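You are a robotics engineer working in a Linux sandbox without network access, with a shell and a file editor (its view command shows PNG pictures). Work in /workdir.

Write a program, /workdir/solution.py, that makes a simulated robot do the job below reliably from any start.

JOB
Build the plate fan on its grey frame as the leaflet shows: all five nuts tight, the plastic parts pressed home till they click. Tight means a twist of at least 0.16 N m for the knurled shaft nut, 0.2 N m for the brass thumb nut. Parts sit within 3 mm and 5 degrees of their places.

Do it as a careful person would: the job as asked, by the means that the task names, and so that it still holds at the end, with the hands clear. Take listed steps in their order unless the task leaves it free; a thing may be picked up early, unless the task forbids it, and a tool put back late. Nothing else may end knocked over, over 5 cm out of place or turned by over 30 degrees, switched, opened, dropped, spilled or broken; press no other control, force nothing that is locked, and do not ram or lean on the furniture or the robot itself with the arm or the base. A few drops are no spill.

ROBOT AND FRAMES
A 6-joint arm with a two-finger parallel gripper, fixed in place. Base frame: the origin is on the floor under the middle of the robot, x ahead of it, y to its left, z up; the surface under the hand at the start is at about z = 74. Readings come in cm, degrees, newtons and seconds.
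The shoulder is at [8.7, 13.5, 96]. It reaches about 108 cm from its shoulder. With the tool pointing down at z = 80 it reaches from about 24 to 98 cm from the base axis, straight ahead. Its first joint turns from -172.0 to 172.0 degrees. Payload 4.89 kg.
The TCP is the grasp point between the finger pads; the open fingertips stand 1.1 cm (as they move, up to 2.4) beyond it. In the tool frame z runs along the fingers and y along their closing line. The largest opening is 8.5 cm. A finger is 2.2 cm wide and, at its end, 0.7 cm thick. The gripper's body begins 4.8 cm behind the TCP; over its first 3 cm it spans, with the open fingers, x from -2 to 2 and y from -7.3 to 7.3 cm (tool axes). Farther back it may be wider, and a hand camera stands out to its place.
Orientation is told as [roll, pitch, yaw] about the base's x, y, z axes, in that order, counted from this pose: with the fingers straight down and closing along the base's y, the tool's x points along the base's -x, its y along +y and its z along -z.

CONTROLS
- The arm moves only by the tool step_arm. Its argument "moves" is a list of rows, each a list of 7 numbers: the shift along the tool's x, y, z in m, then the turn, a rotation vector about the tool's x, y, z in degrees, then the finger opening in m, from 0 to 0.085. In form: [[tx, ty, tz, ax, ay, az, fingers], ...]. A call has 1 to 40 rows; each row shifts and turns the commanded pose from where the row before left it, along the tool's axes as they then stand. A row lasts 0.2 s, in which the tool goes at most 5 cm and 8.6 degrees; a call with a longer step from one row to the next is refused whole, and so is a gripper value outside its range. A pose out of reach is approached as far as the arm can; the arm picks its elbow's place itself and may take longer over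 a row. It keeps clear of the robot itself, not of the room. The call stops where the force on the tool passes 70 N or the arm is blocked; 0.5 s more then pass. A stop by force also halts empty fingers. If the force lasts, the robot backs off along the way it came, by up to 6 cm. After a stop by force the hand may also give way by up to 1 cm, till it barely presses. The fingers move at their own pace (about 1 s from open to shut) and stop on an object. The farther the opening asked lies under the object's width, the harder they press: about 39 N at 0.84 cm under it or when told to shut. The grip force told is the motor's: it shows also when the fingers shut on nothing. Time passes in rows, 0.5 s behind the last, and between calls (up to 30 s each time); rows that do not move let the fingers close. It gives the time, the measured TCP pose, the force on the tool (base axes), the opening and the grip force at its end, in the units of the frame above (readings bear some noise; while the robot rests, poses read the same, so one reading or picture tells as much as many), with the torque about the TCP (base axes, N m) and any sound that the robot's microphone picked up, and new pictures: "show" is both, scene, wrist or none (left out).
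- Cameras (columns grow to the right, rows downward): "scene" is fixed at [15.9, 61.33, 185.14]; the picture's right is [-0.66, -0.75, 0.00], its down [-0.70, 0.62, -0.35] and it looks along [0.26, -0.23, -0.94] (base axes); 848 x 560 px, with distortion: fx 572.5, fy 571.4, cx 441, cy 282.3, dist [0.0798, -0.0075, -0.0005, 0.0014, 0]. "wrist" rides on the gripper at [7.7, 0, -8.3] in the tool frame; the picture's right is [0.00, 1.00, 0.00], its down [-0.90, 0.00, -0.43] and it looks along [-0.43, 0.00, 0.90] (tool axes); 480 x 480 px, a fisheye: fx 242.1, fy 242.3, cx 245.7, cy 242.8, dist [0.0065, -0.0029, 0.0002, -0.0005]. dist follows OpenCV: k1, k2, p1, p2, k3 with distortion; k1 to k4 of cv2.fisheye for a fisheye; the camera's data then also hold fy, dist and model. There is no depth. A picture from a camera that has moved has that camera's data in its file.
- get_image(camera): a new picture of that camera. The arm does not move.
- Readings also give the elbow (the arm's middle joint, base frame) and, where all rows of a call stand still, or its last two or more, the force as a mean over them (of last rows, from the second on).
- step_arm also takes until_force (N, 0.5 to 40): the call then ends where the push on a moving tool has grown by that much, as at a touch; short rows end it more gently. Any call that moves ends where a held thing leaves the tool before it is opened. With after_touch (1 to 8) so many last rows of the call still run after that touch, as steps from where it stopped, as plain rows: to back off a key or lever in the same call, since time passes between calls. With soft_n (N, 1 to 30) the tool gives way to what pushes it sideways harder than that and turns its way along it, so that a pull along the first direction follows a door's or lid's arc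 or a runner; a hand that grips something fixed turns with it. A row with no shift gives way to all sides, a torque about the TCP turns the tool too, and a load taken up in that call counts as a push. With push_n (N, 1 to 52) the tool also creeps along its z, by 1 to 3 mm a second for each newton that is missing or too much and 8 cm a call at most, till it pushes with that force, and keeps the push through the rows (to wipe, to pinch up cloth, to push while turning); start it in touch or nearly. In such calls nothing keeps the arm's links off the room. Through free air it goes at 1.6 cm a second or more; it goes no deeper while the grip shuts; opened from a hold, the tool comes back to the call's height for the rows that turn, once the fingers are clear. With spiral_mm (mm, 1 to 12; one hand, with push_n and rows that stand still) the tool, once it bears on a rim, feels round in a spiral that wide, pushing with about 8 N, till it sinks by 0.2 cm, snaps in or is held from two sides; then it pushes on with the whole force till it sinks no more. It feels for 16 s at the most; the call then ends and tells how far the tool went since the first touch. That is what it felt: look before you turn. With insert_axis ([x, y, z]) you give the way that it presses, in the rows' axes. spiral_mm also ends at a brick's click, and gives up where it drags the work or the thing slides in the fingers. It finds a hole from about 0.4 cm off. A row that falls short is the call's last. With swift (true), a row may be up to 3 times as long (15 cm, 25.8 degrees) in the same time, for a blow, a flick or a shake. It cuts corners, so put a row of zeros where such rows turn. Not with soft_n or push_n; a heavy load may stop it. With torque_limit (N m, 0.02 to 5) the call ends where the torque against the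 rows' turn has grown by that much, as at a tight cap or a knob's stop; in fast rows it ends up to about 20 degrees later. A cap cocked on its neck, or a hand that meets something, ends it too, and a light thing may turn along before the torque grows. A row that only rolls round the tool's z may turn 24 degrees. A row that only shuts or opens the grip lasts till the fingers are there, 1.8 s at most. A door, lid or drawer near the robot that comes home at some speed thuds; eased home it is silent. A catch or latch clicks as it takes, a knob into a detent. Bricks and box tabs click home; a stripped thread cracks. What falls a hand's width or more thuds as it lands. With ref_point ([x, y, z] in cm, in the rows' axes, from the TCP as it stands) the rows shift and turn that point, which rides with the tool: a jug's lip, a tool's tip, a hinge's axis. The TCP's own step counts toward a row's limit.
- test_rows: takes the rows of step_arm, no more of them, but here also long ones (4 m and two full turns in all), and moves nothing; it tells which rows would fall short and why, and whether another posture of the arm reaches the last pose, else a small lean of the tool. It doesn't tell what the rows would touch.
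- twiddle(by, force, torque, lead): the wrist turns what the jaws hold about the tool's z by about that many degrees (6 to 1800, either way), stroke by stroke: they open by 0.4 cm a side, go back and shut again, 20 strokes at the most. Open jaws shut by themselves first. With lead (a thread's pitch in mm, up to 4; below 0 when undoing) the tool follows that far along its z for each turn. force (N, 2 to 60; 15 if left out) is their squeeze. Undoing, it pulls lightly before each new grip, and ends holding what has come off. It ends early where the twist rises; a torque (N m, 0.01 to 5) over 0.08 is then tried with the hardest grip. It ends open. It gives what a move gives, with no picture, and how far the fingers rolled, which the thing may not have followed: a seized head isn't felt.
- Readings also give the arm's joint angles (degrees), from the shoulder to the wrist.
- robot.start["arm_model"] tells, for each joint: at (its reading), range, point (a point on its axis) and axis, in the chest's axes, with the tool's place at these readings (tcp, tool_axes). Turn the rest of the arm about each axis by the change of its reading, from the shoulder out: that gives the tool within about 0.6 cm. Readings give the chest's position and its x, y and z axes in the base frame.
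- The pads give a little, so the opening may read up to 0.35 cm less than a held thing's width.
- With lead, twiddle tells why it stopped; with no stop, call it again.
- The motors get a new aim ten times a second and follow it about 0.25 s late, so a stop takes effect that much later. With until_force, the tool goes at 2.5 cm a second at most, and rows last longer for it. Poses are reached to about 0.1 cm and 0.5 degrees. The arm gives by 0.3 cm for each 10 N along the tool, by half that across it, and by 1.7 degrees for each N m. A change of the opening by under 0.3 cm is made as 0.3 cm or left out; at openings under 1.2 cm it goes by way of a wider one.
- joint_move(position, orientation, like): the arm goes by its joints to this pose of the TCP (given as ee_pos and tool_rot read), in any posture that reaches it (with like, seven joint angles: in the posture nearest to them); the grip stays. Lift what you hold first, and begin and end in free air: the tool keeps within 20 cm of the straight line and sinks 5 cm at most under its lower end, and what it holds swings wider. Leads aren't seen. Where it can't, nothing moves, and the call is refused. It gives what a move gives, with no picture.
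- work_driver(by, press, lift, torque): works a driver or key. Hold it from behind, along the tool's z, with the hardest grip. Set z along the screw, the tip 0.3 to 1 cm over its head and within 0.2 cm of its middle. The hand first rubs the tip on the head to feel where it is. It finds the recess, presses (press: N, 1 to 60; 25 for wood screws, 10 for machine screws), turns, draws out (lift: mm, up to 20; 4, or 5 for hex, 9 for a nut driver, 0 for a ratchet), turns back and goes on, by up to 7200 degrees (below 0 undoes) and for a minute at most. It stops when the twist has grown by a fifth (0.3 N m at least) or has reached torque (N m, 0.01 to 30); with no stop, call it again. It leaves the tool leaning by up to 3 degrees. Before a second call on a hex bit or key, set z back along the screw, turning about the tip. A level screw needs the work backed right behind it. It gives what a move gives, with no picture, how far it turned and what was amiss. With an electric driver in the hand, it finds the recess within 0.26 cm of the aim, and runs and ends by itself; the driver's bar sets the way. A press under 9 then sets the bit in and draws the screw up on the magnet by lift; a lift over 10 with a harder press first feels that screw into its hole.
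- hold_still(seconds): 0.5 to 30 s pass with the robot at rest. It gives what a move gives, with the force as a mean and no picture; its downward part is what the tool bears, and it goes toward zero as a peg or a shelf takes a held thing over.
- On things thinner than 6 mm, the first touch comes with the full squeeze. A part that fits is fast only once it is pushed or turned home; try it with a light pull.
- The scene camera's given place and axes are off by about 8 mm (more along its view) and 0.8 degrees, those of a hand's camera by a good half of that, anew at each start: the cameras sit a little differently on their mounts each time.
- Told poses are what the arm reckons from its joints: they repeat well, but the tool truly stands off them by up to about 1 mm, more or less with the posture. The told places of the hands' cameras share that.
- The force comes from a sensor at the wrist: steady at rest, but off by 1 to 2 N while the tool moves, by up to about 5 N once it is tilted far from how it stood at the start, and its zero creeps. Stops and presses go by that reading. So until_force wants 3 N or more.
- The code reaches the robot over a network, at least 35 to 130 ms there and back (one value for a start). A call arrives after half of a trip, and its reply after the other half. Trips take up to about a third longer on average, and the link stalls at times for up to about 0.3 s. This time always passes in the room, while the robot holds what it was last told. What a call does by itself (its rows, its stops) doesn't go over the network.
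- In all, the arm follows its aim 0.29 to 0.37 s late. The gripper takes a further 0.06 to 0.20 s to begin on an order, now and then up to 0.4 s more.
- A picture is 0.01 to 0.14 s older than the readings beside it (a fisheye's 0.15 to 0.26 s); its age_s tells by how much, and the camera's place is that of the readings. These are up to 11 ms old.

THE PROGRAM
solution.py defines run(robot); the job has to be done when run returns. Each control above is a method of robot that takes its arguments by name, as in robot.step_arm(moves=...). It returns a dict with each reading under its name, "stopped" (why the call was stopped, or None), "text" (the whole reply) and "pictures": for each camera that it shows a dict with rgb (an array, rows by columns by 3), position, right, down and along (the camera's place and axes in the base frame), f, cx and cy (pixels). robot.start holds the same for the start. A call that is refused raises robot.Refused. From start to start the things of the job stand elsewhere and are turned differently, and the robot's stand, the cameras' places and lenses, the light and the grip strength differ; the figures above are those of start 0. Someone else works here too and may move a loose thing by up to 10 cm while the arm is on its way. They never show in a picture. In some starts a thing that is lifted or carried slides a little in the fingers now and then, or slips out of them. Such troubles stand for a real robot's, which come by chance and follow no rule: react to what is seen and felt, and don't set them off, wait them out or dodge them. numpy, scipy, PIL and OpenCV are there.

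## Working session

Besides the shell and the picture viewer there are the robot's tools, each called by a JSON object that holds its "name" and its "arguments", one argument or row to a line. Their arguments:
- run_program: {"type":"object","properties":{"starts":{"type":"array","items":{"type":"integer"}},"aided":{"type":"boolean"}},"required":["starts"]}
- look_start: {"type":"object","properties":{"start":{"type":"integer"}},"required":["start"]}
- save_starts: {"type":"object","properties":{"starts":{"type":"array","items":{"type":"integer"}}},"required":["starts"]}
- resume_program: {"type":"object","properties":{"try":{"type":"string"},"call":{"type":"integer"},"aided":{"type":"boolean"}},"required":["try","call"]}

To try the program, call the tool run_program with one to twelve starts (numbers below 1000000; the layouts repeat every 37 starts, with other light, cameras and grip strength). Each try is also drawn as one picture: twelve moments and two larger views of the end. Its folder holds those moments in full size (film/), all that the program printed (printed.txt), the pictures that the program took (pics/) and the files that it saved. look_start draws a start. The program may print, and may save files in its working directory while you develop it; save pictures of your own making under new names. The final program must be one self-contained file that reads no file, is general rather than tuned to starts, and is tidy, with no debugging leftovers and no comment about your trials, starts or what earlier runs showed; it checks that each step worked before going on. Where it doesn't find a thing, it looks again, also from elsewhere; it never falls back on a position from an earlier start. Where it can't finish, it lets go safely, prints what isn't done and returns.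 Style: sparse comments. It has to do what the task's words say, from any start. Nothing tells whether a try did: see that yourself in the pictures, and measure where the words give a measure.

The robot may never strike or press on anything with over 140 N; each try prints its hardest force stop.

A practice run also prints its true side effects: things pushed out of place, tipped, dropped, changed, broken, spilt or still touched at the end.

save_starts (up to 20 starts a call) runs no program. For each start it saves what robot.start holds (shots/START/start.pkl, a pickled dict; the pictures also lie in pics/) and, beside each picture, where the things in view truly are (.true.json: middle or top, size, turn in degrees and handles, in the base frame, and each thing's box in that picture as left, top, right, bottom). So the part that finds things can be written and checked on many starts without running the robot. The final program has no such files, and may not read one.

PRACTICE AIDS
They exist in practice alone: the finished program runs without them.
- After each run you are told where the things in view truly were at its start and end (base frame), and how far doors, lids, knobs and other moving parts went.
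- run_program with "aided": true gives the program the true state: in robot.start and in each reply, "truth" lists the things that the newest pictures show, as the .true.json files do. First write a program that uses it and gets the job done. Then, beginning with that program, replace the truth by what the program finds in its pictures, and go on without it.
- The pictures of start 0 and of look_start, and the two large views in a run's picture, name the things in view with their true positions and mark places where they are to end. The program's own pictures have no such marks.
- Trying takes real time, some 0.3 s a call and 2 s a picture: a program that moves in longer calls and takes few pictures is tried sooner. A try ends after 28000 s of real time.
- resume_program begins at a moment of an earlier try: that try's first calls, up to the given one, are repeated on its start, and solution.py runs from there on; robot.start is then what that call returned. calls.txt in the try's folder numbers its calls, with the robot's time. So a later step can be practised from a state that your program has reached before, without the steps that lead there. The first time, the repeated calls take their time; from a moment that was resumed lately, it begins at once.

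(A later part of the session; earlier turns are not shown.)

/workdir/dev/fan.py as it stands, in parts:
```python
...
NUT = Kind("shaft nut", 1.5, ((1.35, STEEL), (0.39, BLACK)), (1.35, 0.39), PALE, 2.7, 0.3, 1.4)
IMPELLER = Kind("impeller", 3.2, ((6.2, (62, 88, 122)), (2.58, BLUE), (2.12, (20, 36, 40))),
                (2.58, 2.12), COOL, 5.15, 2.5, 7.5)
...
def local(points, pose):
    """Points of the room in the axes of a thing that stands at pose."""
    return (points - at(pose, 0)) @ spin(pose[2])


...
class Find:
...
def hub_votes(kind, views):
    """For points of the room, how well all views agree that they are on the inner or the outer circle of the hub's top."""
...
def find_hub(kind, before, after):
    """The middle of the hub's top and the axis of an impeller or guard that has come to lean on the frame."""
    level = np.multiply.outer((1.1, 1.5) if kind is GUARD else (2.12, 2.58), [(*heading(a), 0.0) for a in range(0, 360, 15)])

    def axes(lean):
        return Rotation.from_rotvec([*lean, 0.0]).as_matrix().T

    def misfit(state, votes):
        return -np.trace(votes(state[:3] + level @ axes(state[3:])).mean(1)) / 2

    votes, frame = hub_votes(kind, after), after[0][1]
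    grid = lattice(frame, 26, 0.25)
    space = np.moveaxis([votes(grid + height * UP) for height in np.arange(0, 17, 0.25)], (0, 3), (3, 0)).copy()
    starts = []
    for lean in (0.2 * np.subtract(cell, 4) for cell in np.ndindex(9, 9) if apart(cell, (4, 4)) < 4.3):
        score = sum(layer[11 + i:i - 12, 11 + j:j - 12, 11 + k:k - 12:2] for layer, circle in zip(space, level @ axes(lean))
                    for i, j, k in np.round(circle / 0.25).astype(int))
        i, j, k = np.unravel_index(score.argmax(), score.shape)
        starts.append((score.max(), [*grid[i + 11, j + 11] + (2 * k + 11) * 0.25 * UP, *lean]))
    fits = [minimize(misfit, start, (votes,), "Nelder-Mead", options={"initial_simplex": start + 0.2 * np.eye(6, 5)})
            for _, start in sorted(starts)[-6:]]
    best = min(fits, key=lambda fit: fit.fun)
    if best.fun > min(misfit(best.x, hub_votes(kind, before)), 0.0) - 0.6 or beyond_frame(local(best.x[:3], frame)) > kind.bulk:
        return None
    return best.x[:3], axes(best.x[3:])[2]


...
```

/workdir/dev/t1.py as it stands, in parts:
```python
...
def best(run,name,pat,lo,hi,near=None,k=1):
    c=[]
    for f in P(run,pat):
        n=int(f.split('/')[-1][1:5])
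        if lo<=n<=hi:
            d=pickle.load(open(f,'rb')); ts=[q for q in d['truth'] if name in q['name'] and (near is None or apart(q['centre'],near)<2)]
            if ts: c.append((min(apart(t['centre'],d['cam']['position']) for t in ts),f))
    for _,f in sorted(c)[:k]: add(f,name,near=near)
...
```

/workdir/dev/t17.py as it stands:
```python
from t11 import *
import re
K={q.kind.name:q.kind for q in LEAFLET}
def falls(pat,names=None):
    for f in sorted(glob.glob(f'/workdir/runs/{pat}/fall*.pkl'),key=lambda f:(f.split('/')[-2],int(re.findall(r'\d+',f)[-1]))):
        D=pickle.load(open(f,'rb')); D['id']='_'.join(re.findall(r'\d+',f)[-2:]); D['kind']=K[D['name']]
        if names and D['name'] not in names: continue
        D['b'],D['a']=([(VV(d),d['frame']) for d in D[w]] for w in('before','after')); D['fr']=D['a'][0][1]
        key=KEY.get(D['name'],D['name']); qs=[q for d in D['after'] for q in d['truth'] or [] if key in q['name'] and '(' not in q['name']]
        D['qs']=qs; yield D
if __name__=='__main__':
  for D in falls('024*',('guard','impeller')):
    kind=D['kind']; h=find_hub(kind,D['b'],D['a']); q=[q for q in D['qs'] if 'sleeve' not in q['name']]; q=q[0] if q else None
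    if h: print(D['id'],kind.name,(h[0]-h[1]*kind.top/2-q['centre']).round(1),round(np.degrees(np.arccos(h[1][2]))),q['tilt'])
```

```bash
cd /workdir/dev; cat > t30.py <<'E'
from t17 import *
import fan,inspect
src=inspect.getsource(fan.find_hub).replace("    if best.fun >","    return best,misfit(best.x, hub_votes(kind, before)),[round(misfit(best.x,hub_votes(kind,[a])),2) for a in after]\n    if best.fun >")
exec(src,fan.__dict__)
for pat in ('031*','029*','024*'):
  for D in falls(pat,('guard','impeller')):
    kind=D['kind']; b,old,per=fan.find_hub(kind,D['b'],D['a']); q=[q for q in D['qs'] if 'sleeve' not in q['name']]; q=q[0] if q else None
    ax=Rotation.from_rotvec([*b.x[3:],0]).as_matrix()[:,2]
    print(D['id'],kind.name,round(b.fun,2),round(old,2),[float(p) for p in per],'at',local(b.x[:3],D['fr']).round(1),round(np.degrees(np.arccos(ax[2]))),'truth',q and (local(np.array(q['centre']),D['fr']).round(1),q['tilt']),q and round(np.linalg.norm(b.x[:3]-ax*kind.top/2-q['centre']),1))
E
time python3 t30.py
```

```text
224_508 impeller -1.64 2.5 [-0.2800000011920929, -0.3199999928474426, -0.3700000047683716, -0.38999998569488525, -0.28999999165534973] at [-1.3  2.5 10.3] 23 truth (array([-0.9,  2. ,  8.9]), 20) 0.1
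224_1155 guard -0.66 -0.64 [-0.14000000059604645, -0.11999999731779099, -0.17000000178813934, -0.10999999940395355, -0.10999999940395355] at [11.4  2.7  4.3] 18 truth (array([-11.8,   3.3,   6.9]), 34) 24.2
226_1067 guard -2.34 1.51 [-0.5199999809265137, -0.3700000047683716, -0.47999998927116394, -0.49000000953674316, -0.47999998927116394] at [ 2.4  0.7 10.6] 2 truth (array([2.3, 0.7, 8.1]), 3) 0.1
230_710 impeller -2.13 2.5 [-0.4099999964237213, -0.3700000047683716, -0.47999998927116394, -0.4099999964237213, -0.46000000834465027] at [-0.3 -1.6  8.8] 29 truth (array([-0.2, -1. ,  7.4]), 30) 0.1
232_1017 impeller -1.48 1.46 [-0.27000001072883606, -0.25999999046325684, -0.44999998807907104, -0.07999999821186066, -0.41999998688697815] at [  5.3 -16.3   3. ] 3 truth (array([  5.3, -16.4,   1.6]), 1) 0.2
91_1295 impeller -2.01 2.5 [-0.4099999964237213, -0.3700000047683716, -0.4000000059604645, -0.4300000071525574, -0.4000000059604645] at [4.8 3.1 9.4] 22 truth (array([4.5, 2.9, 8. ]), 18) 0.3
91_1328 impeller -1.13 1.44 [-0.4300000071525574, -0.2800000011920929, -0.0, -0.4300000071525574, -0.0] at [21.7 16.   3. ] 6 truth (array([21.7, 15.8,  1.6]), 0) 0.4
96_926 guard -0.98 3.7 [-0.20000000298023224, -0.0, -0.2199999988079071, -0.30000001192092896, -0.25999999046325684] at [-11.6   1.5   9.2] 38 truth (array([-10.1,   1.9,   7.3]), 38) 0.1
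96_956 guard -0.69 -0.65 [-0.15000000596046448, -0.14000000059604645, -0.17000000178813934, -0.11999999731779099, -0.11999999731779099] at [11.4  2.8  4.5] 28 truth (array([-28.1,   0.1,   2.5]), 0) 40.2
96_993 guard -0.95 3.45 [-0.23000000417232513, 0.03999999910593033, -0.1599999964237213, -0.33000001311302185, -0.25999999046325684] at [-13.1   2.5   8.9] 34 truth (array([-11.8,   2.8,   6.8]), 34) 0.1
96_1026 guard -0.71 -0.64 [-0.14000000059604645, -0.14000000059604645, -0.18000000715255737, -0.10999999940395355, -0.12999999523162842] at [11.4  2.7  4.5] 27 truth (array([33.7,  8. ,  2.5]), 0) 22.5
97_927 guard -2.05 1.76 [-0.49000000953674316, -0.5199999809265137, -0.4099999964237213, -0.23000000417232513, -0.38999998569488525] at [ 4.5  1.3 11.6] 9 truth (array([4.7, 1.5, 9.1]), 9) 0.1
97_960 guard -0.68 -0.63 [-0.14000000059604645, -0.14000000059604645, -0.1599999964237213, -0.12999999523162842, -0.10999999940395355] at [11.3  2.9  4.7] 40 truth (array([34.3,  3.1,  2.5]), 0) 22.0
190_325 impeller -1.62 1.7 [-0.3100000023841858, -0.3100000023841858, -0.36000001430511475, -0.4099999964237213, -0.23000000417232513] at [14.2  2.   5.6] 37 truth (array([13.7,  1.7,  4.1]), 30) 0.4
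190_359 impeller -1.28 -1.26 [-0.44999998807907104, -0.4300000071525574, -0.0, -0.4099999964237213, -0.0] at [56.6 38.1 -7.5] 48 truth (array([28.9,  8.5,  1.6]), 0) 40.9
190_396 impeller -1.58 1.2 [-0.4099999964237213, -0.36000001430511475, -0.28999999165534973, -0.4000000059604645, -0.11999999731779099] at [16.6  3.1  4.1] 15 truth (array([16.4,  3.1,  2.7]), 11) 0.3
190_432 impeller -1.03 1.32 [-0.3799999952316284, -0.23999999463558197, -0.0, -0.41999998688697815, -0.0] at [20.4 17.3  3.3] 12 truth (array([20.4, 17.5,  1.6]), 0) 0.4
195_835 guard -0.64 -0.62 [-0.15000000596046448, -0.11999999731779099, -0.1599999964237213, -0.11999999731779099, -0.10000000149011612] at [11.4  2.7  4.4] 23 truth (array([  8.2, -27.2,   2.5]), 0) 29.3
195_864 guard -0.92 3.36 [-0.27000001072883606, -0.30000001192092896, 0.009999999776482582, -0.10000000149011612, -0.25999999046325684] at [  2.9 -12.2   9.1] 29 truth (array([  3.3, -10.7,   7.3]), 38) 0.5
195_897 guard -0.65 -0.63 [-0.15000000596046448, -0.11999999731779099, -0.15000000596046448, -0.12999999523162842, -0.10000000149011612] at [11.4  2.8  4.5] 33 truth (array([  8.9, -32.4,   2.5]), 0) 34.2
195_933 guard -0.77 2.93 [-0.2199999988079071, -0.2199999988079071, -0.07999999821186066, -0.0, -0.25] at [  4.3 -13.3   8.8] 29 truth (array([  4.5, -11.9,   7. ]), 35) 0.5
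195_964 guard -0.63 -0.63 [-0.15000000596046448, -0.11999999731779099, -0.15000000596046448, -0.10999999940395355, -0.10000000149011612] at [11.4  2.8  4.4] 26 truth (array([  8.1, -31.1,   2.5]), 0) 33.1
195_997 guard -2.1 2.18 [-0.4399999976158142, -0.4300000071525574, -0.3100000023841858, -0.4099999964237213, -0.5099999904632568] at [ 1.9 -2.9 11.6] 10 truth (array([ 2.2, -3.3,  9.1]), 9) 0.0
195_1025 guard -2.05 2.11 [-0.4099999964237213, -0.41999998688697815, -0.3199999928474426, -0.3799999952316284, -0.5199999809265137] at [ 1.7 -3.2 11.5] 9 truth (array([ 2. , -3.4,  9. ]), 9) 0.1
195_1058 guard -0.64 -0.62 [-0.15000000596046448, -0.11999999731779099, -0.1599999964237213, -0.11999999731779099, -0.10000000149011612] at [11.4  2.7  4.4] 23 truth (array([  8.2, -27.2,   2.5]), 0) 29.4
196_853 guard -1.53 1.91 [-0.33000001311302185, -0.4300000071525574, -0.38999998569488525, -0.12999999523162842, -0.25] at [ 9.   2.7 11.8] 9 truth (array([8.3, 3.1, 9.5]), 19) 0.6
196_879 guard -1.44 1.64 [-0.33000001311302185, -0.4399999976158142, -0.38999998569488525, -0.12999999523162842, -0.15000000596046448] at [ 9.9  3.3 11.7] 8 truth (array([9.3, 3.6, 9.4]), 18) 0.6
196_905 guard -0.81 2.27 [-0.3400000035762787, -0.4300000071525574, -0.0, -0.03999999910593033, -0.0] at [15.5  4.7  8.8] 28 truth (array([14.1,  4.3,  7. ]), 35) 0.5
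196_935 guard -0.71 -0.65 [-0.14000000059604645, -0.14000000059604645, -0.18000000715255737, -0.12999999523162842, -0.10999999940395355] at [11.4  2.7  4.5] 29 truth (array([31.9, 13.1,  2.5]), 0) 22.8
196_967 guard -0.69 -0.65 [-0.12999999523162842, -0.14000000059604645, -0.17000000178813934, -0.12999999523162842, -0.10999999940395355] at [11.4  2.7  4.4] 24 truth (array([32.1, 13.1,  2.5]), 0) 23.0
real	3m24.859s
user	3m20.334s
sys	0m2.700s
```

```bash
cd /workdir; ls; cd dev; ls; wc -l src/*.py; cat build.sh; cat traced.sh; cat ed.py
```

```text
a.png
b.png
dev
pics
runs
shots
solution.py
start0
__pycache__
a.png
arm0.py
b.png
build.sh
cal0.pkl
dims.py
e2.py
e3.py
e4.py
e5.py
e6.py
e7.py
e8.py
e9.py
ed.py
ev.py
ev2.sh
exp1.py
fan.py
geo.py
load.py
meas.py
mont.py
mounts.pkl
pv.py
sfm.py
sfm_m.py
spy.py
src
src_v1
src_v2
src_v3
src_v4
src_v5
src_v5b
t1.py
t10.py
t11.py
t12.py
t13.py
t14.py
t14a.py
t14b.py
t15.py
t16.py
t17.py
t18.py
t19.py
t2.py
t20.py
t21.py
t22.py
t23.py
t24.py
t25.py
t26.py
t27.py
t28.py
t29.py
t3.py
t30.py
t4.py
t5.py
t6.py
t7.py
t8.py
t9.py
t_box.py
t_cal.py
t_det.py
t_slide.py
traced.sh
tracer.py
w.sh
x_drop.py
x_fish.py
x_flip.py
x_in.py
x_nut.py
   58 src/a_head.py
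  202 src/a_models.py
  133 src/b_arm.py
  544 src/c_view.py
  264 src/d_site.py
  379 src/e_job.py
 1580 total
cd /workdir/dev; cat src/*.py > fan.py
#!/bin/sh
# self-contained program with the tracer appended
cd /workdir/dev; sh build.sh
python3 - <<'Y'
f=open('fan.py').read().replace('def run(robot):','def run_job(robot):')
t=open('tracer.py').read().replace('import fan\n','class _NS:\n    def __getattr__(s,n): return globals()[n]\n    def __setattr__(s,n,v): globals()[n]=v\nfan=_NS()\n').replace('from spy import Spy\n',open('spy.py').read()).replace('fan.run(spy)','run_job(spy)')
open('../solution.py','w').write(f+'\n\n'+t)
Y
def sub(f,a,b):
    f='/workdir/dev/src/'+f; s=open(f).read(); assert s.count(a)==1,(f,a,s.count(a)); open(f,'w').write(s.replace(a,b))
def between(f,a,b,new):
    f='/workdir/dev/src/'+f; s=open(f).read(); assert s.count(a)==1,(f,a,s.count(a)); i=s.index(a); j=s.index(b,i) if b else len(s); open(f,'w').write(s[:i]+new+s[j:])
A,M,B,C,D,J='a_head.py','a_models.py','b_arm.py','c_view.py','d_site.py','e_job.py'
```

```bash
cd /workdir/dev; cp -r src src_v6; cat src/e_job.py | head -420
```

```text
class Job(Site):
    def locate(self, kind):
        """A loose part of this kind, measured from straight above: its shape as it lies, and its pose."""
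        for spacing, height in ((16, 36), (11, 31), (8, 27), (None, None)):
            for _ in range(12):
                guesses = [find for find in self.loose if kind in (find.kind, find.kind.upright)]
                if not guesses:
                    break
                xy = max(guesses, key=lambda find: find.rank).pose
                view = self.look(xy, 24)
                self.loose = [find for find in self.loose if apart(find.pose, xy) > 9]
                finds = [find for find in self.note(view, xy, 13, 0.1)
                         if apart(find.pose, xy) < 2.5 and kind in (find.kind, find.kind.upright)]
                for find in finds:
                    if find.kind.upright:
                        return find.kind, np.array(find.pose)
                    if find.sure or kind in self.upset and not find.rival:
                        find.pose, share = fit_part(view, kind, find.pose)
                        if share > (0.35 if find.sure else 0.6) and (kind not in self.upset or self.stands(kind, find.pose, view)):
                            return kind, find.pose
                self.loose = [find for find in self.loose if find not in finds]
            if spacing:
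                if spacing < 10:
                    self.upset.add(kind)
                self.survey(spacing, height)
        raise Failed(f"no {kind.name} was found")

    def feel_top(self, kind, lowest):
        """Sets the fingertips on the top of the part below them and gives its foot's height."""
        gap = 4.15 if kind is IMPELLER else 0.0 if kind.square or kind is CAP else 0.7 * kind.width
        length = kind.height + tip_length(gap)
        self.arm.fingers(gap)
        self.arm.rise(lowest + length - self.arm.height, 0.15, until_force=4)
        return self.arm.height - length

    def stands(self, kind, pose, view):
        """Whether a part that may have tumbled is the right way up, by its height and the marks on its top."""
        if kind in (GUARD, IMPELLER):
            return True
        grasp = self.plan_grasp(kind, pose)
        if grasp.tilt:
            return True
        self.arm.fingers(grasp.gap)
        self.travel(at(pose, max(kind.size) + 3.0), grasp.yaw, exact=True)
        if kind in (BLOCK, CAPACITOR) and max(marked(seen, kind, pose) for seen in (view, self.picture())) < 0.3:
            return False
        return -0.22 < self.feel_top(kind, -0.5) < 0.35

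    def plan_grasp(self, kind, pose, foot=0.0):
        """Where the upright hand cannot get at a part, it leans."""
        for tilts, limit in (((0,), 150), ((0, 15, 25, 35, 45), np.inf)):
            grasps = [Grasp.over(pose, foot + kind.tips, pose[2] + turn, tilt, width, cost=tilt and 90 + tilt + 3 * skew + 5 * width)
                      for tilt in tilts for turn, width, skew in kind.sides()
                      if (width + skew / 10 < 8 if tilt else width < kind.width + 0.1 and not skew)]
            grasp = self.easiest(grasps, pose, limit)
            if grasp:
                return grasp
        raise Failed(f"the {kind.name} lies out of reach")

    def plan_roll(self, kind, pose):
        """A grasp that leans toward the camera, with the fingertips clear of the side that is to go down."""
        grasps = []
        for yaw in np.add(pose[2], kind.feet):
            tips = at(pose[:2] + min(kind.size[0] / 2 - 1.1, 0.55) * heading(yaw), kind.tips + 0.55)
            if abs(self.arm.roll(tips, yaw)) < 100:
                grasps.append(Grasp(tips - tip_length(kind.width) * attitude(yaw, -30)[:, 2], yaw, -30, kind.width))
        return self.easiest(grasps, pose, 150)

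    def plan_set_down(self, kind, pose, grasp, roll):
        """Where and how a part so taken goes back on the bench: rolled a quarter turn, or else where it is easier to take."""
        foot = at(pose, 0) + roll * np.r_[kind.size[0] * heading(grasp.yaw), kind.top] / 2
        foot = attitude(grasp.yaw, grasp.tilt).T @ (foot - grasp.pos)
        tilt, turn = grasp.tilt + 90 * roll, pose[2] - grasp.yaw
        for spot in self.free_spots(kind, pose):
            out = self.arm.outward(spot)
            yaws = out + (np.arange(-60, 61, 15) if roll else np.arange(-165, 166, 15))
            to_roll = kind.upright and not roll
            if to_roll:
                yaws = yaws[np.abs(wrap(yaws + turn - out, 360 / len(kind.feet))) < 35]
            down = self.easiest([Grasp(spot - attitude(yaw, tilt) @ foot, yaw, tilt, grasp.width) for yaw in yaws], spot, 100)
            if down and (not to_roll or self.plan_roll(kind, np.r_[spot[:2], down.yaw + turn])) and self.is_bare(spot, kind.bulk + 1):
                return down
        raise Failed(f"no room was found to set the {kind.name} down")

    def hover(self, kind, grasp):
        self.lift()
        self.arm.fingers(grasp.gap)
        return self.travel(grasp.pos + (kind.height - kind.tips + 0.8) * UP, grasp.yaw, grasp.tilt, exact=True)

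    def shut(self, kind, grasp):
        """True if the fingers meet the part; one that has tumbled may be caught at any of its widths."""
        least, most = grasp.width - 0.35, grasp.width + 0.35
        if kind.upright:
            least, most = max(0.8, 0.6 * min(kind.upright.size)), grasp.gap - 0.2
        self.arm.fingers(least - 1.15)
        if least < self.arm.gap < most:
            return True
        self.arm.fingers(grasp.gap)
        return False

    def close_on(self, kind, grasp):
        return self.arm.rise(grasp.pos[2] - self.arm.pos[2], 0.3, until_force=5) and self.shut(kind, grasp)

    def grasp(self, kind, pose, grasp):
        if not self.hover(kind, grasp):
            return False
        if not kind.upright:
            seen, share = fit_part(self.picture(), kind, pose, (5, 3, 2, 1.5))
            if share < 0.25 or apart(seen, pose) > (0.5 if grasp.tilt else 0.25):
                return False
        if not self.close_on(kind, grasp):
            return False
        self.hold = Hold(kind, pose, grasp, self.arm, self.picture())
        self.loose = [find for find in self.loose if apart(find.pose, pose) > 2]
        self.lift()
        return True

    def holding(self):
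        return abs(self.arm.gap - self.hold.gap) < 0.5

    def let_go(self):
        self.arm.fingers(max(self.hold.gap, self.hold.grasp.width) + 1.0)
        self.hold = None

    def put_down(self, grasp=None):
        """Sets the held part on the bench, by default back where it was; False if it has slipped out."""
        hold, grasp = self.hold, grasp or self.hold.grasp
        if self.holding() and self.travel(grasp.pos + 4.5 * UP, grasp.yaw, grasp.tilt):
            self.arm.rise(-7.0, 0.18, until_force=4)
        kind, held = hold.kind.upright or hold.kind, self.holding()
        self.upset.add(kind)
        self.loose += [Find(kind, (*xy[:2], 0.0), 1.0) for xy in [self.arm.pos] + [hold.source] * (not held)]
        self.let_go()
        self.lift()
        return held

    def pick(self, kind):
        """A tumbled part is first rolled upright, and a far one set down where the upright hand gets at it."""
        for _ in range(24):
            shape, pose = self.locate(kind)
            roll = self.plan_roll(shape, pose) if shape.upright else None
            grasp = roll or self.plan_grasp(shape, pose)
            down = self.plan_set_down(shape, pose, grasp, grasp is roll) if grasp.tilt or shape.upright else None
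            if not self.grasp(shape, pose, grasp):
                self.upset.add(kind)
                self.missed.append(grasp)
                if beyond_frame(local(at(pose, 0), self.frame)) < 0:
                    return False
            elif down is None:
                return True
            elif not self.put_down(down):
                return False
        raise Failed(f"the {kind.name} could not be picked up")

    def slide_frame(self, shift):
        """Slides the frame over the mat, held by its shaft or the topmost part on that."""
        stack = [(done.kind, done.home) for done in self.fitted if done.place == SHAFT and done.kind is not STATOR]
        kind, foot = stack[-1] if stack else (SPINDLE, 0.0)
        grasp = self.plan_grasp(kind, self.frame, foot)
        if self.hover(kind, grasp) and self.close_on(kind, grasp):
            start = self.arm.pos
            self.arm.shift(shift, 0.3, until_force=30)
            self.frame = self.frame + (self.arm.pos - start) * (1, 1, 0)
            self.arm.fingers(grasp.gap)

    def fallen(self, kind, before):
        """A part that lies in, on or against the frame: its shape, its pose and the grasps for it."""
        after = self.frame_views()
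        self.frame = after[0][1]
        if kind in (IMPELLER, GUARD):
            hub = find_hub(kind, before, after)
            return hub and (kind, np.r_[hub[0][:2], 0.0], hub_grasps(kind, *hub))
        section = find_fallen(kind, before, after, self.fitted, [find for find in self.known() if not find.kind.upright])
        if section is None:
            return None
        x, y, z = section.mean(0)
        floor = frame_relief(x, y, self.fitted)
        section = placed(section, self.frame)
        find = outlined(kind, section[:, :2])
        return find.kind, np.array(find.pose), pinches(section, max(z - 1.3, floor * (floor < z - 0.5) + 0.12))

    def take_out(self, kind, pose, grasp):
        """The hand goes as deep as it can; if what it then holds is heavy or does not come freely, it lets go."""
        arm = self.arm
        down = self.plan_set_down(kind, pose, Grasp.over(pose, kind.tips, grasp.yaw, 0.0, grasp.width), False)
        arm.fingers(grasp.gap)
        self.travel(at(grasp.pos, SAFE + 8), grasp.yaw, grasp.tilt, exact=True)
        empty = arm.load
        if arm.rise(grasp.pos[2] + 1.5 - arm.pos[2], 0.35, until_force=6):
            arm.rise(grasp.pos[2] - arm.pos[2], 0.1, until_force=5)
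        if arm.pos[2] > grasp.pos[2] + 2.5 or not self.shut(kind, grasp):
            return False
        self.hold, start = Hold(kind, pose, grasp, arm, self.picture()), arm.height
        arm.rise(0.7, 0.2)
        for height in (start + 2.5, start + SAFE):
            arm.rise(height - arm.height, 0.35, until_force=10)
            if arm.height < height - 1 or arm.load > empty + 7:
                arm.rise(start - arm.height, 0.3, until_force=25)
                self.let_go()
                return False
        return self.put_down(down)

    def fish(self, kind, before):
        """Takes a part that has slipped into or onto the frame out again, and sets it on the mat."""
        for _ in range(12):
            fallen = self.fallen(kind, before)
            if fallen is None:
                return
            shape, pose, grasps = fallen
            grasp = self.easiest(grasps, pose)
            if grasp is None:
                return
            # Under the ring's wall there is no room for the fingers, so the frame is slid till the part lies between two spokes.
            place = local(at(pose, 0), self.frame)
            aside = place - 3.55 * np.sign(place) * (1, 1, 0)
            if (kind in (BEARING, SPACER, NUT) and 3 < apart(place, SHAFT) < 8 and np.linalg.norm(aside) > 0.6
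                    and (any(apart(miss.pos, pose) < 4 for miss in self.missed) or self.crowding([grasp], pose)[0] > 80)):
                self.slide_frame(spin(self.frame[2]) @ aside)
            elif self.take_out(shape, pose, grasp):
                return
            else:
                self.missed.append(grasp)

    def way_nearer(self, places):
        """The shortest slide of the frame over bare mat that brings these places on it into reach."""
        home = bearing_of(self.arm.axis[:2] - self.frame[:2])
        grounds = [Ground(self.look(self.frame[:2] + 17 * heading(home + turn), 30), self.frame, 48) for turn in (-80, 0, 80)]
        points = lattice(self.frame, 42, 0.5).reshape(-1, 3)
        points = points[~np.any([ground.behind(ground.mat, points) for ground in grounds], axis=0)]
        points = points[beyond_frame(local(points, self.frame)) > 0.7]
        weights = np.where(self.on_bench(points), 1.0, 10.0)
        ways = []
        for turn in range(-80, 81, 8):
            swept = np.zeros(len(points), bool)
            for length in range(1, 26):
                shift = length * np.r_[heading(home + turn), 0.0]
                swept |= beyond_frame(local(points - shift, self.frame)) < min(0.2 * length, 2.0)
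                if self.in_reach(placed(places, self.frame) + shift, 2.5).all():
                    ways.append((length + 3 * weights[swept].sum(), shift))
                    break
        if not ways:
            raise Failed("the frame stands out of reach")
        return min(ways, key=lambda way: way[0])[1]

    def bring_near(self, step):
        """Slides the frame, held at its axis, until the upright hand reaches the step's seat."""
        places = [(*place, 0.0) for place in (STUDS if step.place in STUDS else [step.place])]
        for _ in range(4):
            self.measure_frame(step.place)
            if self.in_reach(placed(places, self.frame), 1.0).all():
                return
            shift = self.way_nearer(places)
            self.measure_frame(SHAFT)
            self.slide_frame(shift)
        raise Failed("the frame could not be brought into reach")

    def seat_yaw(self, step):
        period = step.kind.period or 90
        out = self.arm.outward(placed([*step.place, 0.0], self.frame))
        return out + wrap(self.frame[2] - self.hold.turn - out, period)

    def seat(self, step, foot):
        """The TCP's place and yaw that hold the part over its seat, with its foot at this height."""
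        yaw = self.seat_yaw(step)
        return placed([*step.place, foot], self.frame) - attitude(yaw) @ self.hold.foot, yaw

    def lower(self, step):
        """Down until the part rests; where it hangs on an edge, the hand pushes lightly, then feels for the hole."""
        arm = self.arm
        if step.snug < step.clear - 1:
            if arm.rise(step.snug + 0.9 + self.hang - arm.height, 0.3, until_force=4):
                arm.move(*self.seat(step, step.snug + 0.3), exact=True)
        stalls = 0
        while stalls < 3 and self.holding():
            before = arm.height
            arm.rise(step.rest - 0.3 + self.hang - arm.height, 0.15, until_force=4)
            if arm.height - self.hang < step.rest + 0.2:
                arm.stay(3, push_n=5)
                return arm.height - self.hang > step.home - 0.18 and self.holding()
            if before - arm.height < 0.1:
                stalls += 1
                if stalls == 1:
                    arm.stay(4, push_n=8)
                elif stalls == 2:
                    arm.stay(4, push_n=8, spiral_mm=2.5)
        return False

    def insert(self, step):
        self.arm.clicked = False
        for _ in range(2):
            if self.holding() and self.travel(*self.seat(step, step.clear + 0.6), exact=True):
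                view = self.picture()
                if not self.holding() or self.hold.slide(view) > 1 or not self.frame_stayed(view, step.place):
                    return False
                if self.lower(step):
                    return True
            if self.holding() and step.kind is not GUARD:
                self.measure_frame(step.place)
        return False

    def press(self, step):
        """With the fingertips on its top, ever harder till it clicks; they may slide off round a hub."""
        arm = self.arm
        above, yaw = arm.pos + (step.kind.height - step.kind.tips + 0.9) * UP, arm.yaw
        self.let_go()
        for _ in range(3):
            arm.move(above, yaw, exact=True)
            self.feel_top(step.kind, step.home - 0.4)
            for force in range(8, 37, 4):
                if arm.clicked or arm.gap > arm.grip + 0.65:
                    break
                arm.stay(5, push_n=force)
            if arm.gap > arm.grip + 0.65:
                arm.fingers(step.kind.width + 1.0)
            if arm.clicked:
                return
        raise Failed(f"the {step.kind.name} did not click")

    def tighten(self, step):
        arm = self.arm
        self.hold = None
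        for _ in range(7):
            reply = arm.take(self.robot.twiddle(by=1800, lead=step.pitch, torque=step.twist))
            arm.grip = arm.gap
            if "rose to the torque" in reply["text"]:
                arm.rise(step.kind.height + 1.0, 1.0)
                if self.feel_top(step.kind, step.home - 0.4) < step.home + 0.25:
                    return
                break
        raise Failed(f"the {step.kind.name} did not go tight on its seat")

    def fit(self, step):
        before, self.missed = None, []
        for _ in range(10):
            self.bring_near(step)
            before = before or self.frame_views()
            picked = self.pick(step.kind)
            if picked and self.insert(step):
                break
            if not picked or not self.put_down():
                self.fish(step.kind, before)
        else:
            raise Failed(f"the {step.kind.name} did not go onto its seat")
        if step.pressed:
            self.press(step)
        elif step.pitch:
            self.tighten(step)
        else:
            self.let_go()
        self.lift()
        self.fitted.append(step)

    def build(self):
        if self.frame is None:
            self.calibrate()
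        for step in LEAFLET[len(self.fitted):]:
            self.fit(step)

    def withdraw(self):
        try:
            if self.hold is not None:
                self.put_down()
            self.arm.fingers(self.arm.gap + 1.0)
            self.lift()
            self.arm.rise(8.0, 2.0)
        except self.robot.Refused as trouble:
            print(f"The hand could not be drawn back: {trouble}")


def run(robot):
    job = Job(robot)
    try:
        job.build()
    except Exception as trouble:
        left = ", ".join(step.kind.name for step in LEAFLET[len(job.fitted):])
        print(f"Stopped: {trouble}. Not fitted: {left}.")
    else:
        print("The fan is built.")
    job.withdraw()
```

```bash
cd /workdir/dev; cat src/a_head.py src/a_models.py src/b_arm.py
```

```text
"""Builds the plate fan on its frame. Lengths in cm, angles in degrees, heights over the bench."""
from dataclasses import dataclass

import cv2
import numpy as np
from scipy.ndimage import binary_fill_holes, distance_transform_edt, label
from scipy.optimize import least_squares, minimize
from scipy.spatial.transform import Rotation

BENCH = 74.0
SAFE = 13.0           # the frame and the parts all stand lower than this
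DOWN = np.diag([-1.0, 1.0, -1.0])
UP = np.array([0.0, 0.0, 1.0])


class Failed(Exception):
    pass


def spin(yaw):
    return Rotation.from_euler("z", yaw, degrees=True).as_matrix()


def attitude(yaw, tilt=0.0):
    """Tool axes; a positive tilt swings the fingers toward the camera's side."""
    return spin(yaw) @ Rotation.from_euler("y", tilt, degrees=True).as_matrix() @ DOWN


def heading(angle):
    return np.array([np.cos(np.radians(angle)), np.sin(np.radians(angle))])


def bearing_of(v):
    return np.degrees(np.arctan2(v[1], v[0]))


def wrap(angle, period=360.0):
    return (angle + period / 2) % period - period / 2


def at(xy, height):
    return np.array([xy[0], xy[1], BENCH + height])


def apart(a, b):
    return float(np.hypot(a[0] - b[0], a[1] - b[1]))


def placed(points, pose):
    """Points given in a thing's own axes, for the thing standing at pose (x, y, yaw)."""
    return np.asarray(points, float) @ spin(pose[2]).T + at(pose, 0)


def tip_length(gap):
    """How far the fingertips stand beyond the TCP."""
    return np.sqrt(5.75 ** 2 - (gap / 2 - 0.55) ** 2) - 3.33


MAT = (60, 112, 78)
STEEL, WHITE, BLACK, BRASS, BLUE = (140, 140, 140), (220, 215, 205), (14, 14, 14), (165, 125, 42), (45, 72, 130)
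SHADE = (20, 36, 26)
PALE, WARM, COOL, DARK = (1.0, -0.3, 0.3), (1.0, 0.0, -0.5), (-0.3, -0.3, 1.0), (0.3, -1.0, 0.0)


@dataclass(frozen=True)
class Kind:
    name: str
    top: float        # height of the face that the camera measures
    face: tuple       # (half size, colour) from the outside in; a half size is a radius or (along, across)
    rims: tuple       # half sizes of the face's outer and inner edge
    tint: tuple       # colour direction in which the face differs from what lies round it
    width: float      # between the fingers
    tips: float       # height of the fingertips when they hold it
    bulk: float       # radius of all of it
    dome: float = 0.0     # how far it rises over that face
    upright: object = None    # for a part that has tumbled, its kind when it stands,
    feet: tuple = ()          # and the directions in which its foot may point

    @property
    def square(self):
        return isinstance(self.rims[0], tuple)

    @property
    def height(self):
        return self.top + self.dome

    @property
    def size(self):
        return (*(2 * half for half in (self.rims[0] if self.square else (self.bulk, self.bulk))), self.height)

    def sides(self):
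        """The hand's turns against the part at which it can be held, each with the width there and how far askew it is."""
        if self.square:
            return [(turn + skew, 2 * self.rims[0][turn % 180 == 0], abs(skew)) for turn in (0, 90, 180, 270) for skew in (0, 10, -10)]
        return [(turn, self.width, 0) for turn in range(0, 360, 10)]

    @property
    def period(self):
        """The turn after which it fits again; 0 for a round part."""
        return 180 if self.square else 90 if self is GUARD else 0


STATOR = Kind("stator", 2.38, ((2.5, (190, 180, 170)), (2.3, (130, 72, 38)), (1.52, WHITE), (1.0, SHADE)),
              (1.52, 1.0), (0.0, 0.5, 0.5), 5.1, 1.0, 2.6)
BEARING = Kind("bearing", 0.98, ((1.6, STEEL), (1.35, (58, 55, 57)), (0.88, STEEL), (0.6, SHADE)),
               (1.58, 0.62), PALE, 3.2, 0.2, 1.6)
SPACER = Kind("spacer", 1.13, ((0.93, BRASS), (0.62, SHADE)), (0.92, 0.62), WARM, 1.85, 0.25, 1.0)
ROTOR = Kind("rotor", 5.68, ((2.55, STEEL), (1.17, BLACK)), (2.1, 1.17), PALE, 4.15, 3.5, 3.1)
NUT = Kind("shaft nut", 1.5, ((1.35, STEEL), (0.39, BLACK)), (1.35, 0.39), PALE, 2.7, 0.3, 1.4)
IMPELLER = Kind("impeller", 3.2, ((6.2, (62, 88, 122)), (2.58, BLUE), (2.12, (20, 36, 40))),
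                (2.58, 2.12), COOL, 5.15, 2.5, 7.5)
CAP = Kind("nose cap", 1.3, ((2.6, WHITE),), (2.61,), PALE, 5.2, 0.3, 2.6, dome=0.7)
CAPACITOR = Kind("capacitor", 2.52, (((1.8, 1.0), (52, 49, 50)),), ((1.8, 1.0),), DARK, 2.0, 1.0, 2.1)
BLOCK = Kind("terminal block", 2.19, (((1.5, 0.9), (200, 112, 50)), ((1.2, 0.25), (170, 140, 120))),
             ((1.5, 0.89),), WARM, 1.8, 0.9, 1.8)
COVER = Kind("cover", 3.85, (((2.7, 3.9), STEEL), ((1.5, 0.7), (190, 160, 40))), ((2.7, 3.9),), PALE, 5.4, 1.9, 4.8)
SLEEVE = Kind("sleeve", 3.56, ((0.8, STEEL), (0.32, BLACK)), (0.79, 0.32), PALE, 1.6, 1.5, 0.8)
GUARD = Kind("guard", 5.0, ((5.5, (34, 58, 42)), (2.1, (22, 22, 22)), (1.3, STEEL)), (1.3,), (0.4, 0.3, 0.3), 3.6, 4.05, 12.2)
THUMB = Kind("thumb nut", 1.5, ((1.2, BRASS), (0.3, BLACK)), (1.2, 0.3), WARM, 2.4, 0.3, 1.2)
SPINDLE = Kind("shaft", 7.8, (), (0.6,), PALE, 1.2, 4.2, 0.6)

# The frame's own axes: the origin under the shaft, x toward the terminal box.
SHAFT, BOX = (0.0, 0.0), (13.0, 0.0)
STUDS = ((8.0, 8.0), (-8.0, -8.0), (8.0, -8.0), (-8.0, 8.0))


@dataclass(frozen=True)
class Step:
    kind: Kind
    place: tuple
    clear: float          # heights of the part's foot: just over what it goes onto,
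    snug: float           # where the close fit begins,
    rest: float           # where it comes to rest,
    home: float           # and when it is pressed or screwed home
    pressed: bool = False
    pitch: float = 0.0    # mm
    twist: float = 0.0    # N m


LEAFLET = (
    Step(STATOR, SHAFT, 7.8, 3.2, 0.6, 0.6),
    Step(BEARING, SHAFT, 7.8, 6.4, 3.2, 3.2),
    Step(SPACER, SHAFT, 7.8, 6.4, 4.2, 4.2),
    Step(BEARING, SHAFT, 7.8, 6.4, 5.4, 5.4),
    Step(ROTOR, SHAFT, 7.8, 4.2, 0.95, 0.95),
    Step(NUT, SHAFT, 7.8, 7.8, 7.2, 6.45, pitch=1.25, twist=0.21),
    Step(IMPELLER, SHAFT, 8.0, 6.7, 3.65, 3.45, pressed=True),
    Step(CAP, SHAFT, 8.0, 8.0, 6.87, 6.7, pressed=True),
    Step(BLOCK, (13.0, -1.8), 1.5, 1.5, 1.0, 0.85, pressed=True),
    Step(CAPACITOR, (13.0, 1.8), 3.2, 1.5, 1.0, 0.85, pressed=True),
    Step(COVER, BOX, 3.6, 3.6, 0.55, 0.42, pressed=True),
    *(Step(SLEEVE, stud, 11.0, 11.0, 5.6, 5.6) for stud in STUDS),
    Step(GUARD, SHAFT, 7.8, 7.8, 6.0, 6.0),
    *(Step(THUMB, stud, 11.0, 11.0, 10.2, 9.55, pitch=1.0, twist=0.26) for stud in STUDS))


def rim(half, height, side, tint, centre=(0.0, 0.0), hole=False):
    """Edge points of a round or square face: x, y, z, outward normal, height of the side below, tint."""
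    if isinstance(half, tuple):
        runs = []
        for k, (nx, ny) in enumerate(((1, 0), (0, 1), (-1, 0), (0, -1))):
            out, run = half[k % 2], half[1 - k % 2]
            t = np.linspace(0.25 - run, run - 0.25, int(4 * run) + 5)
            runs.append(np.c_[nx * out - ny * t, ny * out + nx * t, 0 * t + nx, 0 * t + ny])
        xy, normal = np.hsplit(np.vstack(runs), 2)
    else:
        normal = heading(np.linspace(0, 360, int(12 * half) + 20, endpoint=False)).T
        xy = half * normal
    ones = np.ones((len(xy), 1))
    return np.hstack([xy + centre, height * ones, -normal if hole else normal, 0 * ones, side * ones, ones * tint])


def part_rims(kind):
    edges = [rim(half, kind.top, kind.top, kind.tint, hole=i > 0) for i, half in enumerate(kind.rims)]
    if kind is ROTOR:
        return edges[1]
    if kind is GUARD:
        lugs = np.vstack([rim(0.86, 3.55, 0.0, DARK, stud) for stud in STUDS])
        edges.append(lugs[np.hypot(lugs[:, 0], lugs[:, 1]) > 10.8])
    return np.vstack(edges)


def frame_rims():
    plate, tab = rim((10.0, 10.0), 0.4, 0.4, PALE), rim((3.1, 4.46), 0.35, 0.35, PALE, (13.1, 0.0))
    hub = rim(3.13, 0.55, 0.55, PALE)
    spokes = np.vstack([rim(half, 0.55, 0.55, PALE) for half in ((7.2, 0.52), (0.52, 7.2))])
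    return np.vstack([
        rim(8.35, 5.5, 5.0, PALE), rim(7.75, 5.5, 5.5, PALE, hole=True),
        plate[(np.abs(plate[:, :2]).min(1) < 9) & ((plate[:, 0] < 9.9) | (np.abs(plate[:, 1]) > 5))],
        tab[tab[:, 0] > 10.3], hub[np.abs(hub[:, :2]).min(1) > 0.8],
        spokes[(np.abs(spokes[:, :2]).max(1) > 3.4) & (np.abs(spokes[:, :2]).max(1) < 7.1)],
        rim((2.4, 3.6), 0.7, 0.3, (-0.4, -0.3, -0.3), BOX),
        *(rim(0.89, 5.5, 5.0, PALE, stud) for stud in STUDS)])


def frame_relief(x, y, fitted=()):
    """Height of the frame, with the parts of the fitted steps, at points in the frame's axes."""
    r = np.hypot(x, y)
    corner = np.hypot(np.abs(x) - 8, np.abs(y) - 8)
    rib = (np.abs(np.abs(x) - np.abs(y)) < 0.45) & (r > 8) & (r < 11)
    solids = [((np.maximum(np.abs(x), np.abs(y)) < 10) & (r > 7.75), 0.4),
              ((np.abs(x - 13.1) < 3.1) & (np.abs(y) < 4.45), 0.35),
              ((np.abs(x - 13) < 2.4) & (np.abs(y) < 3.6), 0.7),
              ((r < 3.13) | ((np.minimum(np.abs(x), np.abs(y)) < 0.5) & (r < 8)), 0.55),
              ((np.abs(r - 8.05) < 0.3) | (corner < 0.9) | rib, 5.5),
              (r < 1.0, 3.2), (r < 0.6, 7.8), (corner < 0.35, 11.0)]
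    for step in fitted:
        solids += part_solids(step.kind, x - step.place[0], y - step.place[1], step.home)
    return np.max([mask * height for mask, height in solids], axis=0)


def beyond_frame(points):
    """How far points in the frame's axes lie outside its plate."""
    x, y = points[..., 0], np.abs(points[..., 1])
    return np.minimum(np.maximum(np.abs(x), y) - 10, np.maximum(np.abs(x - 13.1) - 3.1, y - 4.5))


def part_solids(kind, x, y, foot=0.0):
    r = np.hypot(x, y)
    if kind.square:
        return [((np.abs(x) < kind.rims[0][0]) & (np.abs(y) < kind.rims[0][1]), foot + kind.top)]
    if kind is GUARD:
        lugs = (np.abs(np.abs(x) - np.abs(y)) < 1.6) & (r < 12.5)
        return [(lugs | (r < 8.7), foot + 3.7), (r < 1.7, foot + 5.0)]
    if kind in (ROTOR, IMPELLER):
        skirt = 0.55 if kind is IMPELLER and foot else 2.55    # things sink this deep between the fitted blades
        return [(r < kind.bulk, foot + skirt), (r < kind.width / 2, foot + kind.top)]
    return [(r < kind.bulk, foot + kind.height)]


def hand_boxes(gap):
    """The hand as boxes (low corner, high corner) in the tool's axes; the finger parts come first."""
    tip, inner = tip_length(gap), gap / 2
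    fingers = [((-1.1, inner, tip - 1.8), (1.1, inner + 0.85, tip)),
               ((-1.4, inner, tip - 3.8), (1.4, inner + 1.5, tip - 1.8)),
               ((-2.0, inner - 0.2, tip - 5.8), (2.0, inner + 1.4, tip - 3.8)),
               ((-1.4, inner, tip - 5.8), (1.4, inner + 3.1, tip - 3.8)),
               ((-2.0, min(inner - 0.6, 1.0), -9.0), (2.0, max(inner + 3.1, 6.5), tip - 5.8))]
    mirrored = [((a[0], -b[1], a[2]), (b[0], -a[1], b[2])) for a, b in fingers]
    return np.array(fingers + mirrored + [((-2.0, -4.0, -8.0), (2.0, 4.0, -4.8)), ((-3.8, -4.3, -15.0), (3.8, 4.3, -7.8)),
                                          ((3.0, -2.6, -13.0), (10.2, 2.6, -7.0)), ((-6.5, -6.5, -32.0), (6.5, 6.5, -15.0))])


def hand_points(gap):
    grid = np.indices((4, 4, 4)).reshape(3, -1).T / 3
    return np.array([low + grid * (high - low) for low, high in hand_boxes(gap)])


def local(points, pose):
    """Points of the room in the axes of a thing that stands at pose."""
    return (points - at(pose, 0)) @ spin(pose[2])


def lattice(centre, half, step):
    """A square of points on the bench: rows along x, columns along y."""
    ticks = np.arange(-int(half / step), int(half / step) + 1) * step
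    x, y = np.meshgrid(ticks + centre[0], ticks + centre[1], indexing="ij")
    return np.dstack([x, y, 0 * x + BENCH])


class Arm:
    """The arm's readings, and its aim: the commanded pose, from which rows are counted."""
    UPPER_AND_FORE, WRIST, HAND, SIDE = 81.7, 10.0, 24.2, 13.3

    def __init__(self, robot):
        self.robot = robot
        self.axis = np.add(robot.start["chest position"], robot.start["arm_model"]["point"][0])
        self.grip = min(robot.start["finger_gap"], 8.5)
        self.aim, self.aim_rot = np.zeros(3), np.eye(3)
        self.clicked = False
        self.take(robot.start)

    def take(self, reply):
        self.reply = reply
        self.clicked |= any(sound in str(reply.get("heard")) for sound in ("snap", "click"))
        self.pos = np.array(reply["ee_pos"], float)
        self.rot = Rotation.from_euler("xyz", reply["tool_rot"], degrees=True).as_matrix() @ DOWN
        self.gap, self.load = reply["finger_gap"], -reply["contact_force"][2]
        joints = reply["joint angles"]
        rough = joints[0] - joints[-1]
        self.yaw = rough + wrap(reply["tool_rot"][2] - rough)
        self.tilt = reply["tool_rot"][1]
        if np.linalg.norm(self.pos - self.aim) > 0.2:
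            self.aim = self.pos
        if np.degrees(Rotation.from_matrix(self.rot.T @ self.aim_rot).magnitude()) > 0.45:
            self.aim_rot = self.rot
        return reply

    @property
    def height(self):
        return self.pos[2] - BENCH

    def outward(self, xy):
        """The first joint's angle with the tool over xy."""
        v = np.moveaxis(np.asarray(xy)[..., :2] - self.axis[:2], -1, 0)
        return bearing_of(v) - np.degrees(np.arcsin(np.minimum(1.0, self.SIDE / np.hypot(*v))))

    def wrist(self, pos, yaw, tilt):
        """Where the forearm ends at this pose: how far out from the shoulder and how far above it."""
        fingers = attitude(yaw, tilt)[:, 2]
        flange = pos - self.HAND * fingers
        cos, sin = heading(self.outward(flange))
        x, y, z = np.moveaxis(flange - self.axis, -1, 0)
        lean = np.arctan2(fingers[0] * cos + fingers[1] * sin, -fingers[2])
        return x * cos + y * sin - self.WRIST * np.cos(lean), z - self.WRIST * np.sin(lean)

    def slack(self, pos, yaw=0.0, tilt=0.0):
        """How much farther the arm could stretch at this pose."""
        return self.UPPER_AND_FORE - np.hypot(*self.wrist(pos, yaw, tilt))

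    def drawn_in(self, pos, yaw, tilt, spare):
        """The place, drawn toward the first joint until the arm reaches it."""
        away = np.r_[heading(bearing_of(pos - self.axis)), 0.0]
        for _ in range(6):
            pos = pos - away * max(spare - self.slack(pos, yaw, tilt), 0.0)
        return pos

    def roll(self, xy, yaw):
        """The last joint's angle at this place and yaw."""
        return wrap(self.outward(xy) - yaw)

    def allows(self, pos, yaw, tilt):
        """Whether this pose and the way up from it suit the joints and keep the forearm off the bench."""
        return (abs(self.roll(pos, yaw)) < 170 and self.axis[2] + self.wrist(pos, yaw, tilt)[1] > BENCH + 12
                and min(self.slack(pos + rise * UP, yaw, tilt) for rise in (0, SAFE + 1)) > (0.5 if tilt > 40 else 1.2))

    def rows(self, poses):
        rows = []
        for (last, last_rot), (pos, rot) in zip([(self.aim, self.aim_rot), *poses], poses):
            turn = Rotation.from_matrix(last_rot.T @ rot).as_rotvec(degrees=True)
            rows.append([float(v) for v in (*(last_rot.T @ (pos - last) / 100), *turn, self.grip / 100)])
        return rows

    def run(self, poses, **options):
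        """Through these poses; False if something stopped it."""
        for i in range(0, len(poses), 40):
            reply = self.robot.step_arm(moves=self.rows(poses[i:i + 40]), **options)
            self.aim, self.aim_rot = poses[i:i + 40][-1]
            if self.take(reply)["stopped"]:
                return False
        return True

    def reaches(self, pos, yaw, tilt):
        """Whether the hand can come down to this pose from above."""
        way = self.line(pos + SAFE * UP, yaw, tilt)
        way = way[::-(len(way) // 38 + 1)][::-1] + [(pos, attitude(yaw, tilt))]
        return "would fall short" not in self.robot.test_rows(moves=self.rows(way))

    def line(self, pos, yaw, tilt):
        """Poses along a line that is straight where the arm reaches, with the last joint turning evenly."""
        yaw = self.outward(pos) - self.roll(pos, yaw)
        spare = min(self.slack(pos, yaw, tilt), self.slack(self.aim, self.yaw, self.tilt), 1.0)
        count = 1
        while True:
            t = np.linspace(0, 1, count + 1)
            places = self.aim + t[:, None] * (pos - self.aim)
            swing = self.outward(places)
            yaws = swing + (1 - t) * (self.yaw - swing[0]) + t * (yaw - swing[-1])
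            tilts = self.tilt + t * (tilt - self.tilt)
            for i in range(1, count):
                places[i] = self.drawn_in(places[i], yaws[i], tilts[i], spare)
            if np.linalg.norm(np.diff(places, axis=0), axis=1).max() < 3.5 and np.hypot(np.diff(yaws), np.diff(tilts)).max() < 7:
                return [(places[i], attitude(yaws[i], tilts[i])) for i in range(1, count + 1)]
            count += 1 + count // 8

    def move(self, pos, yaw, tilt=0.0, exact=False):
        """Through free air. It lands from a little above, which takes the arm out of its dead band."""
        rot, goal = attitude(yaw, tilt), pos
        for _ in range(5):
            if not self.run(self.line(goal + 0.6 * UP, yaw, tilt) + [(goal + 0.3 * UP, rot), (goal, rot), (goal, rot)]):
                return False
            miss = (pos - self.pos) * (1, 1, 0.4)
            if np.linalg.norm(miss) < (0.035 if exact else 0.3) and self.aim_rot is rot:
                break
            goal = goal + 0.6 * (pos - self.pos) if self.aim is goal else pos
        return np.linalg.norm(miss) < 0.3

    def shift(self, by, step, **options):
        goal, count = self.aim + by, int(np.linalg.norm(by) / step) + 1
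        way = [(place, self.aim_rot) for place in np.linspace(self.aim, goal, count + 1)[1:]]
        return self.run(way, **options) and np.linalg.norm(self.pos - goal) < 0.4

    def rise(self, by, step, **options):
        return self.shift(by * UP, step, **options)

    def stay(self, rows=1, **options):
        return self.run([(self.aim, self.aim_rot)] * rows, **options)

    def fingers(self, gap):
        self.grip = float(np.clip(gap, 0.0, 8.5))
        self.stay()
```

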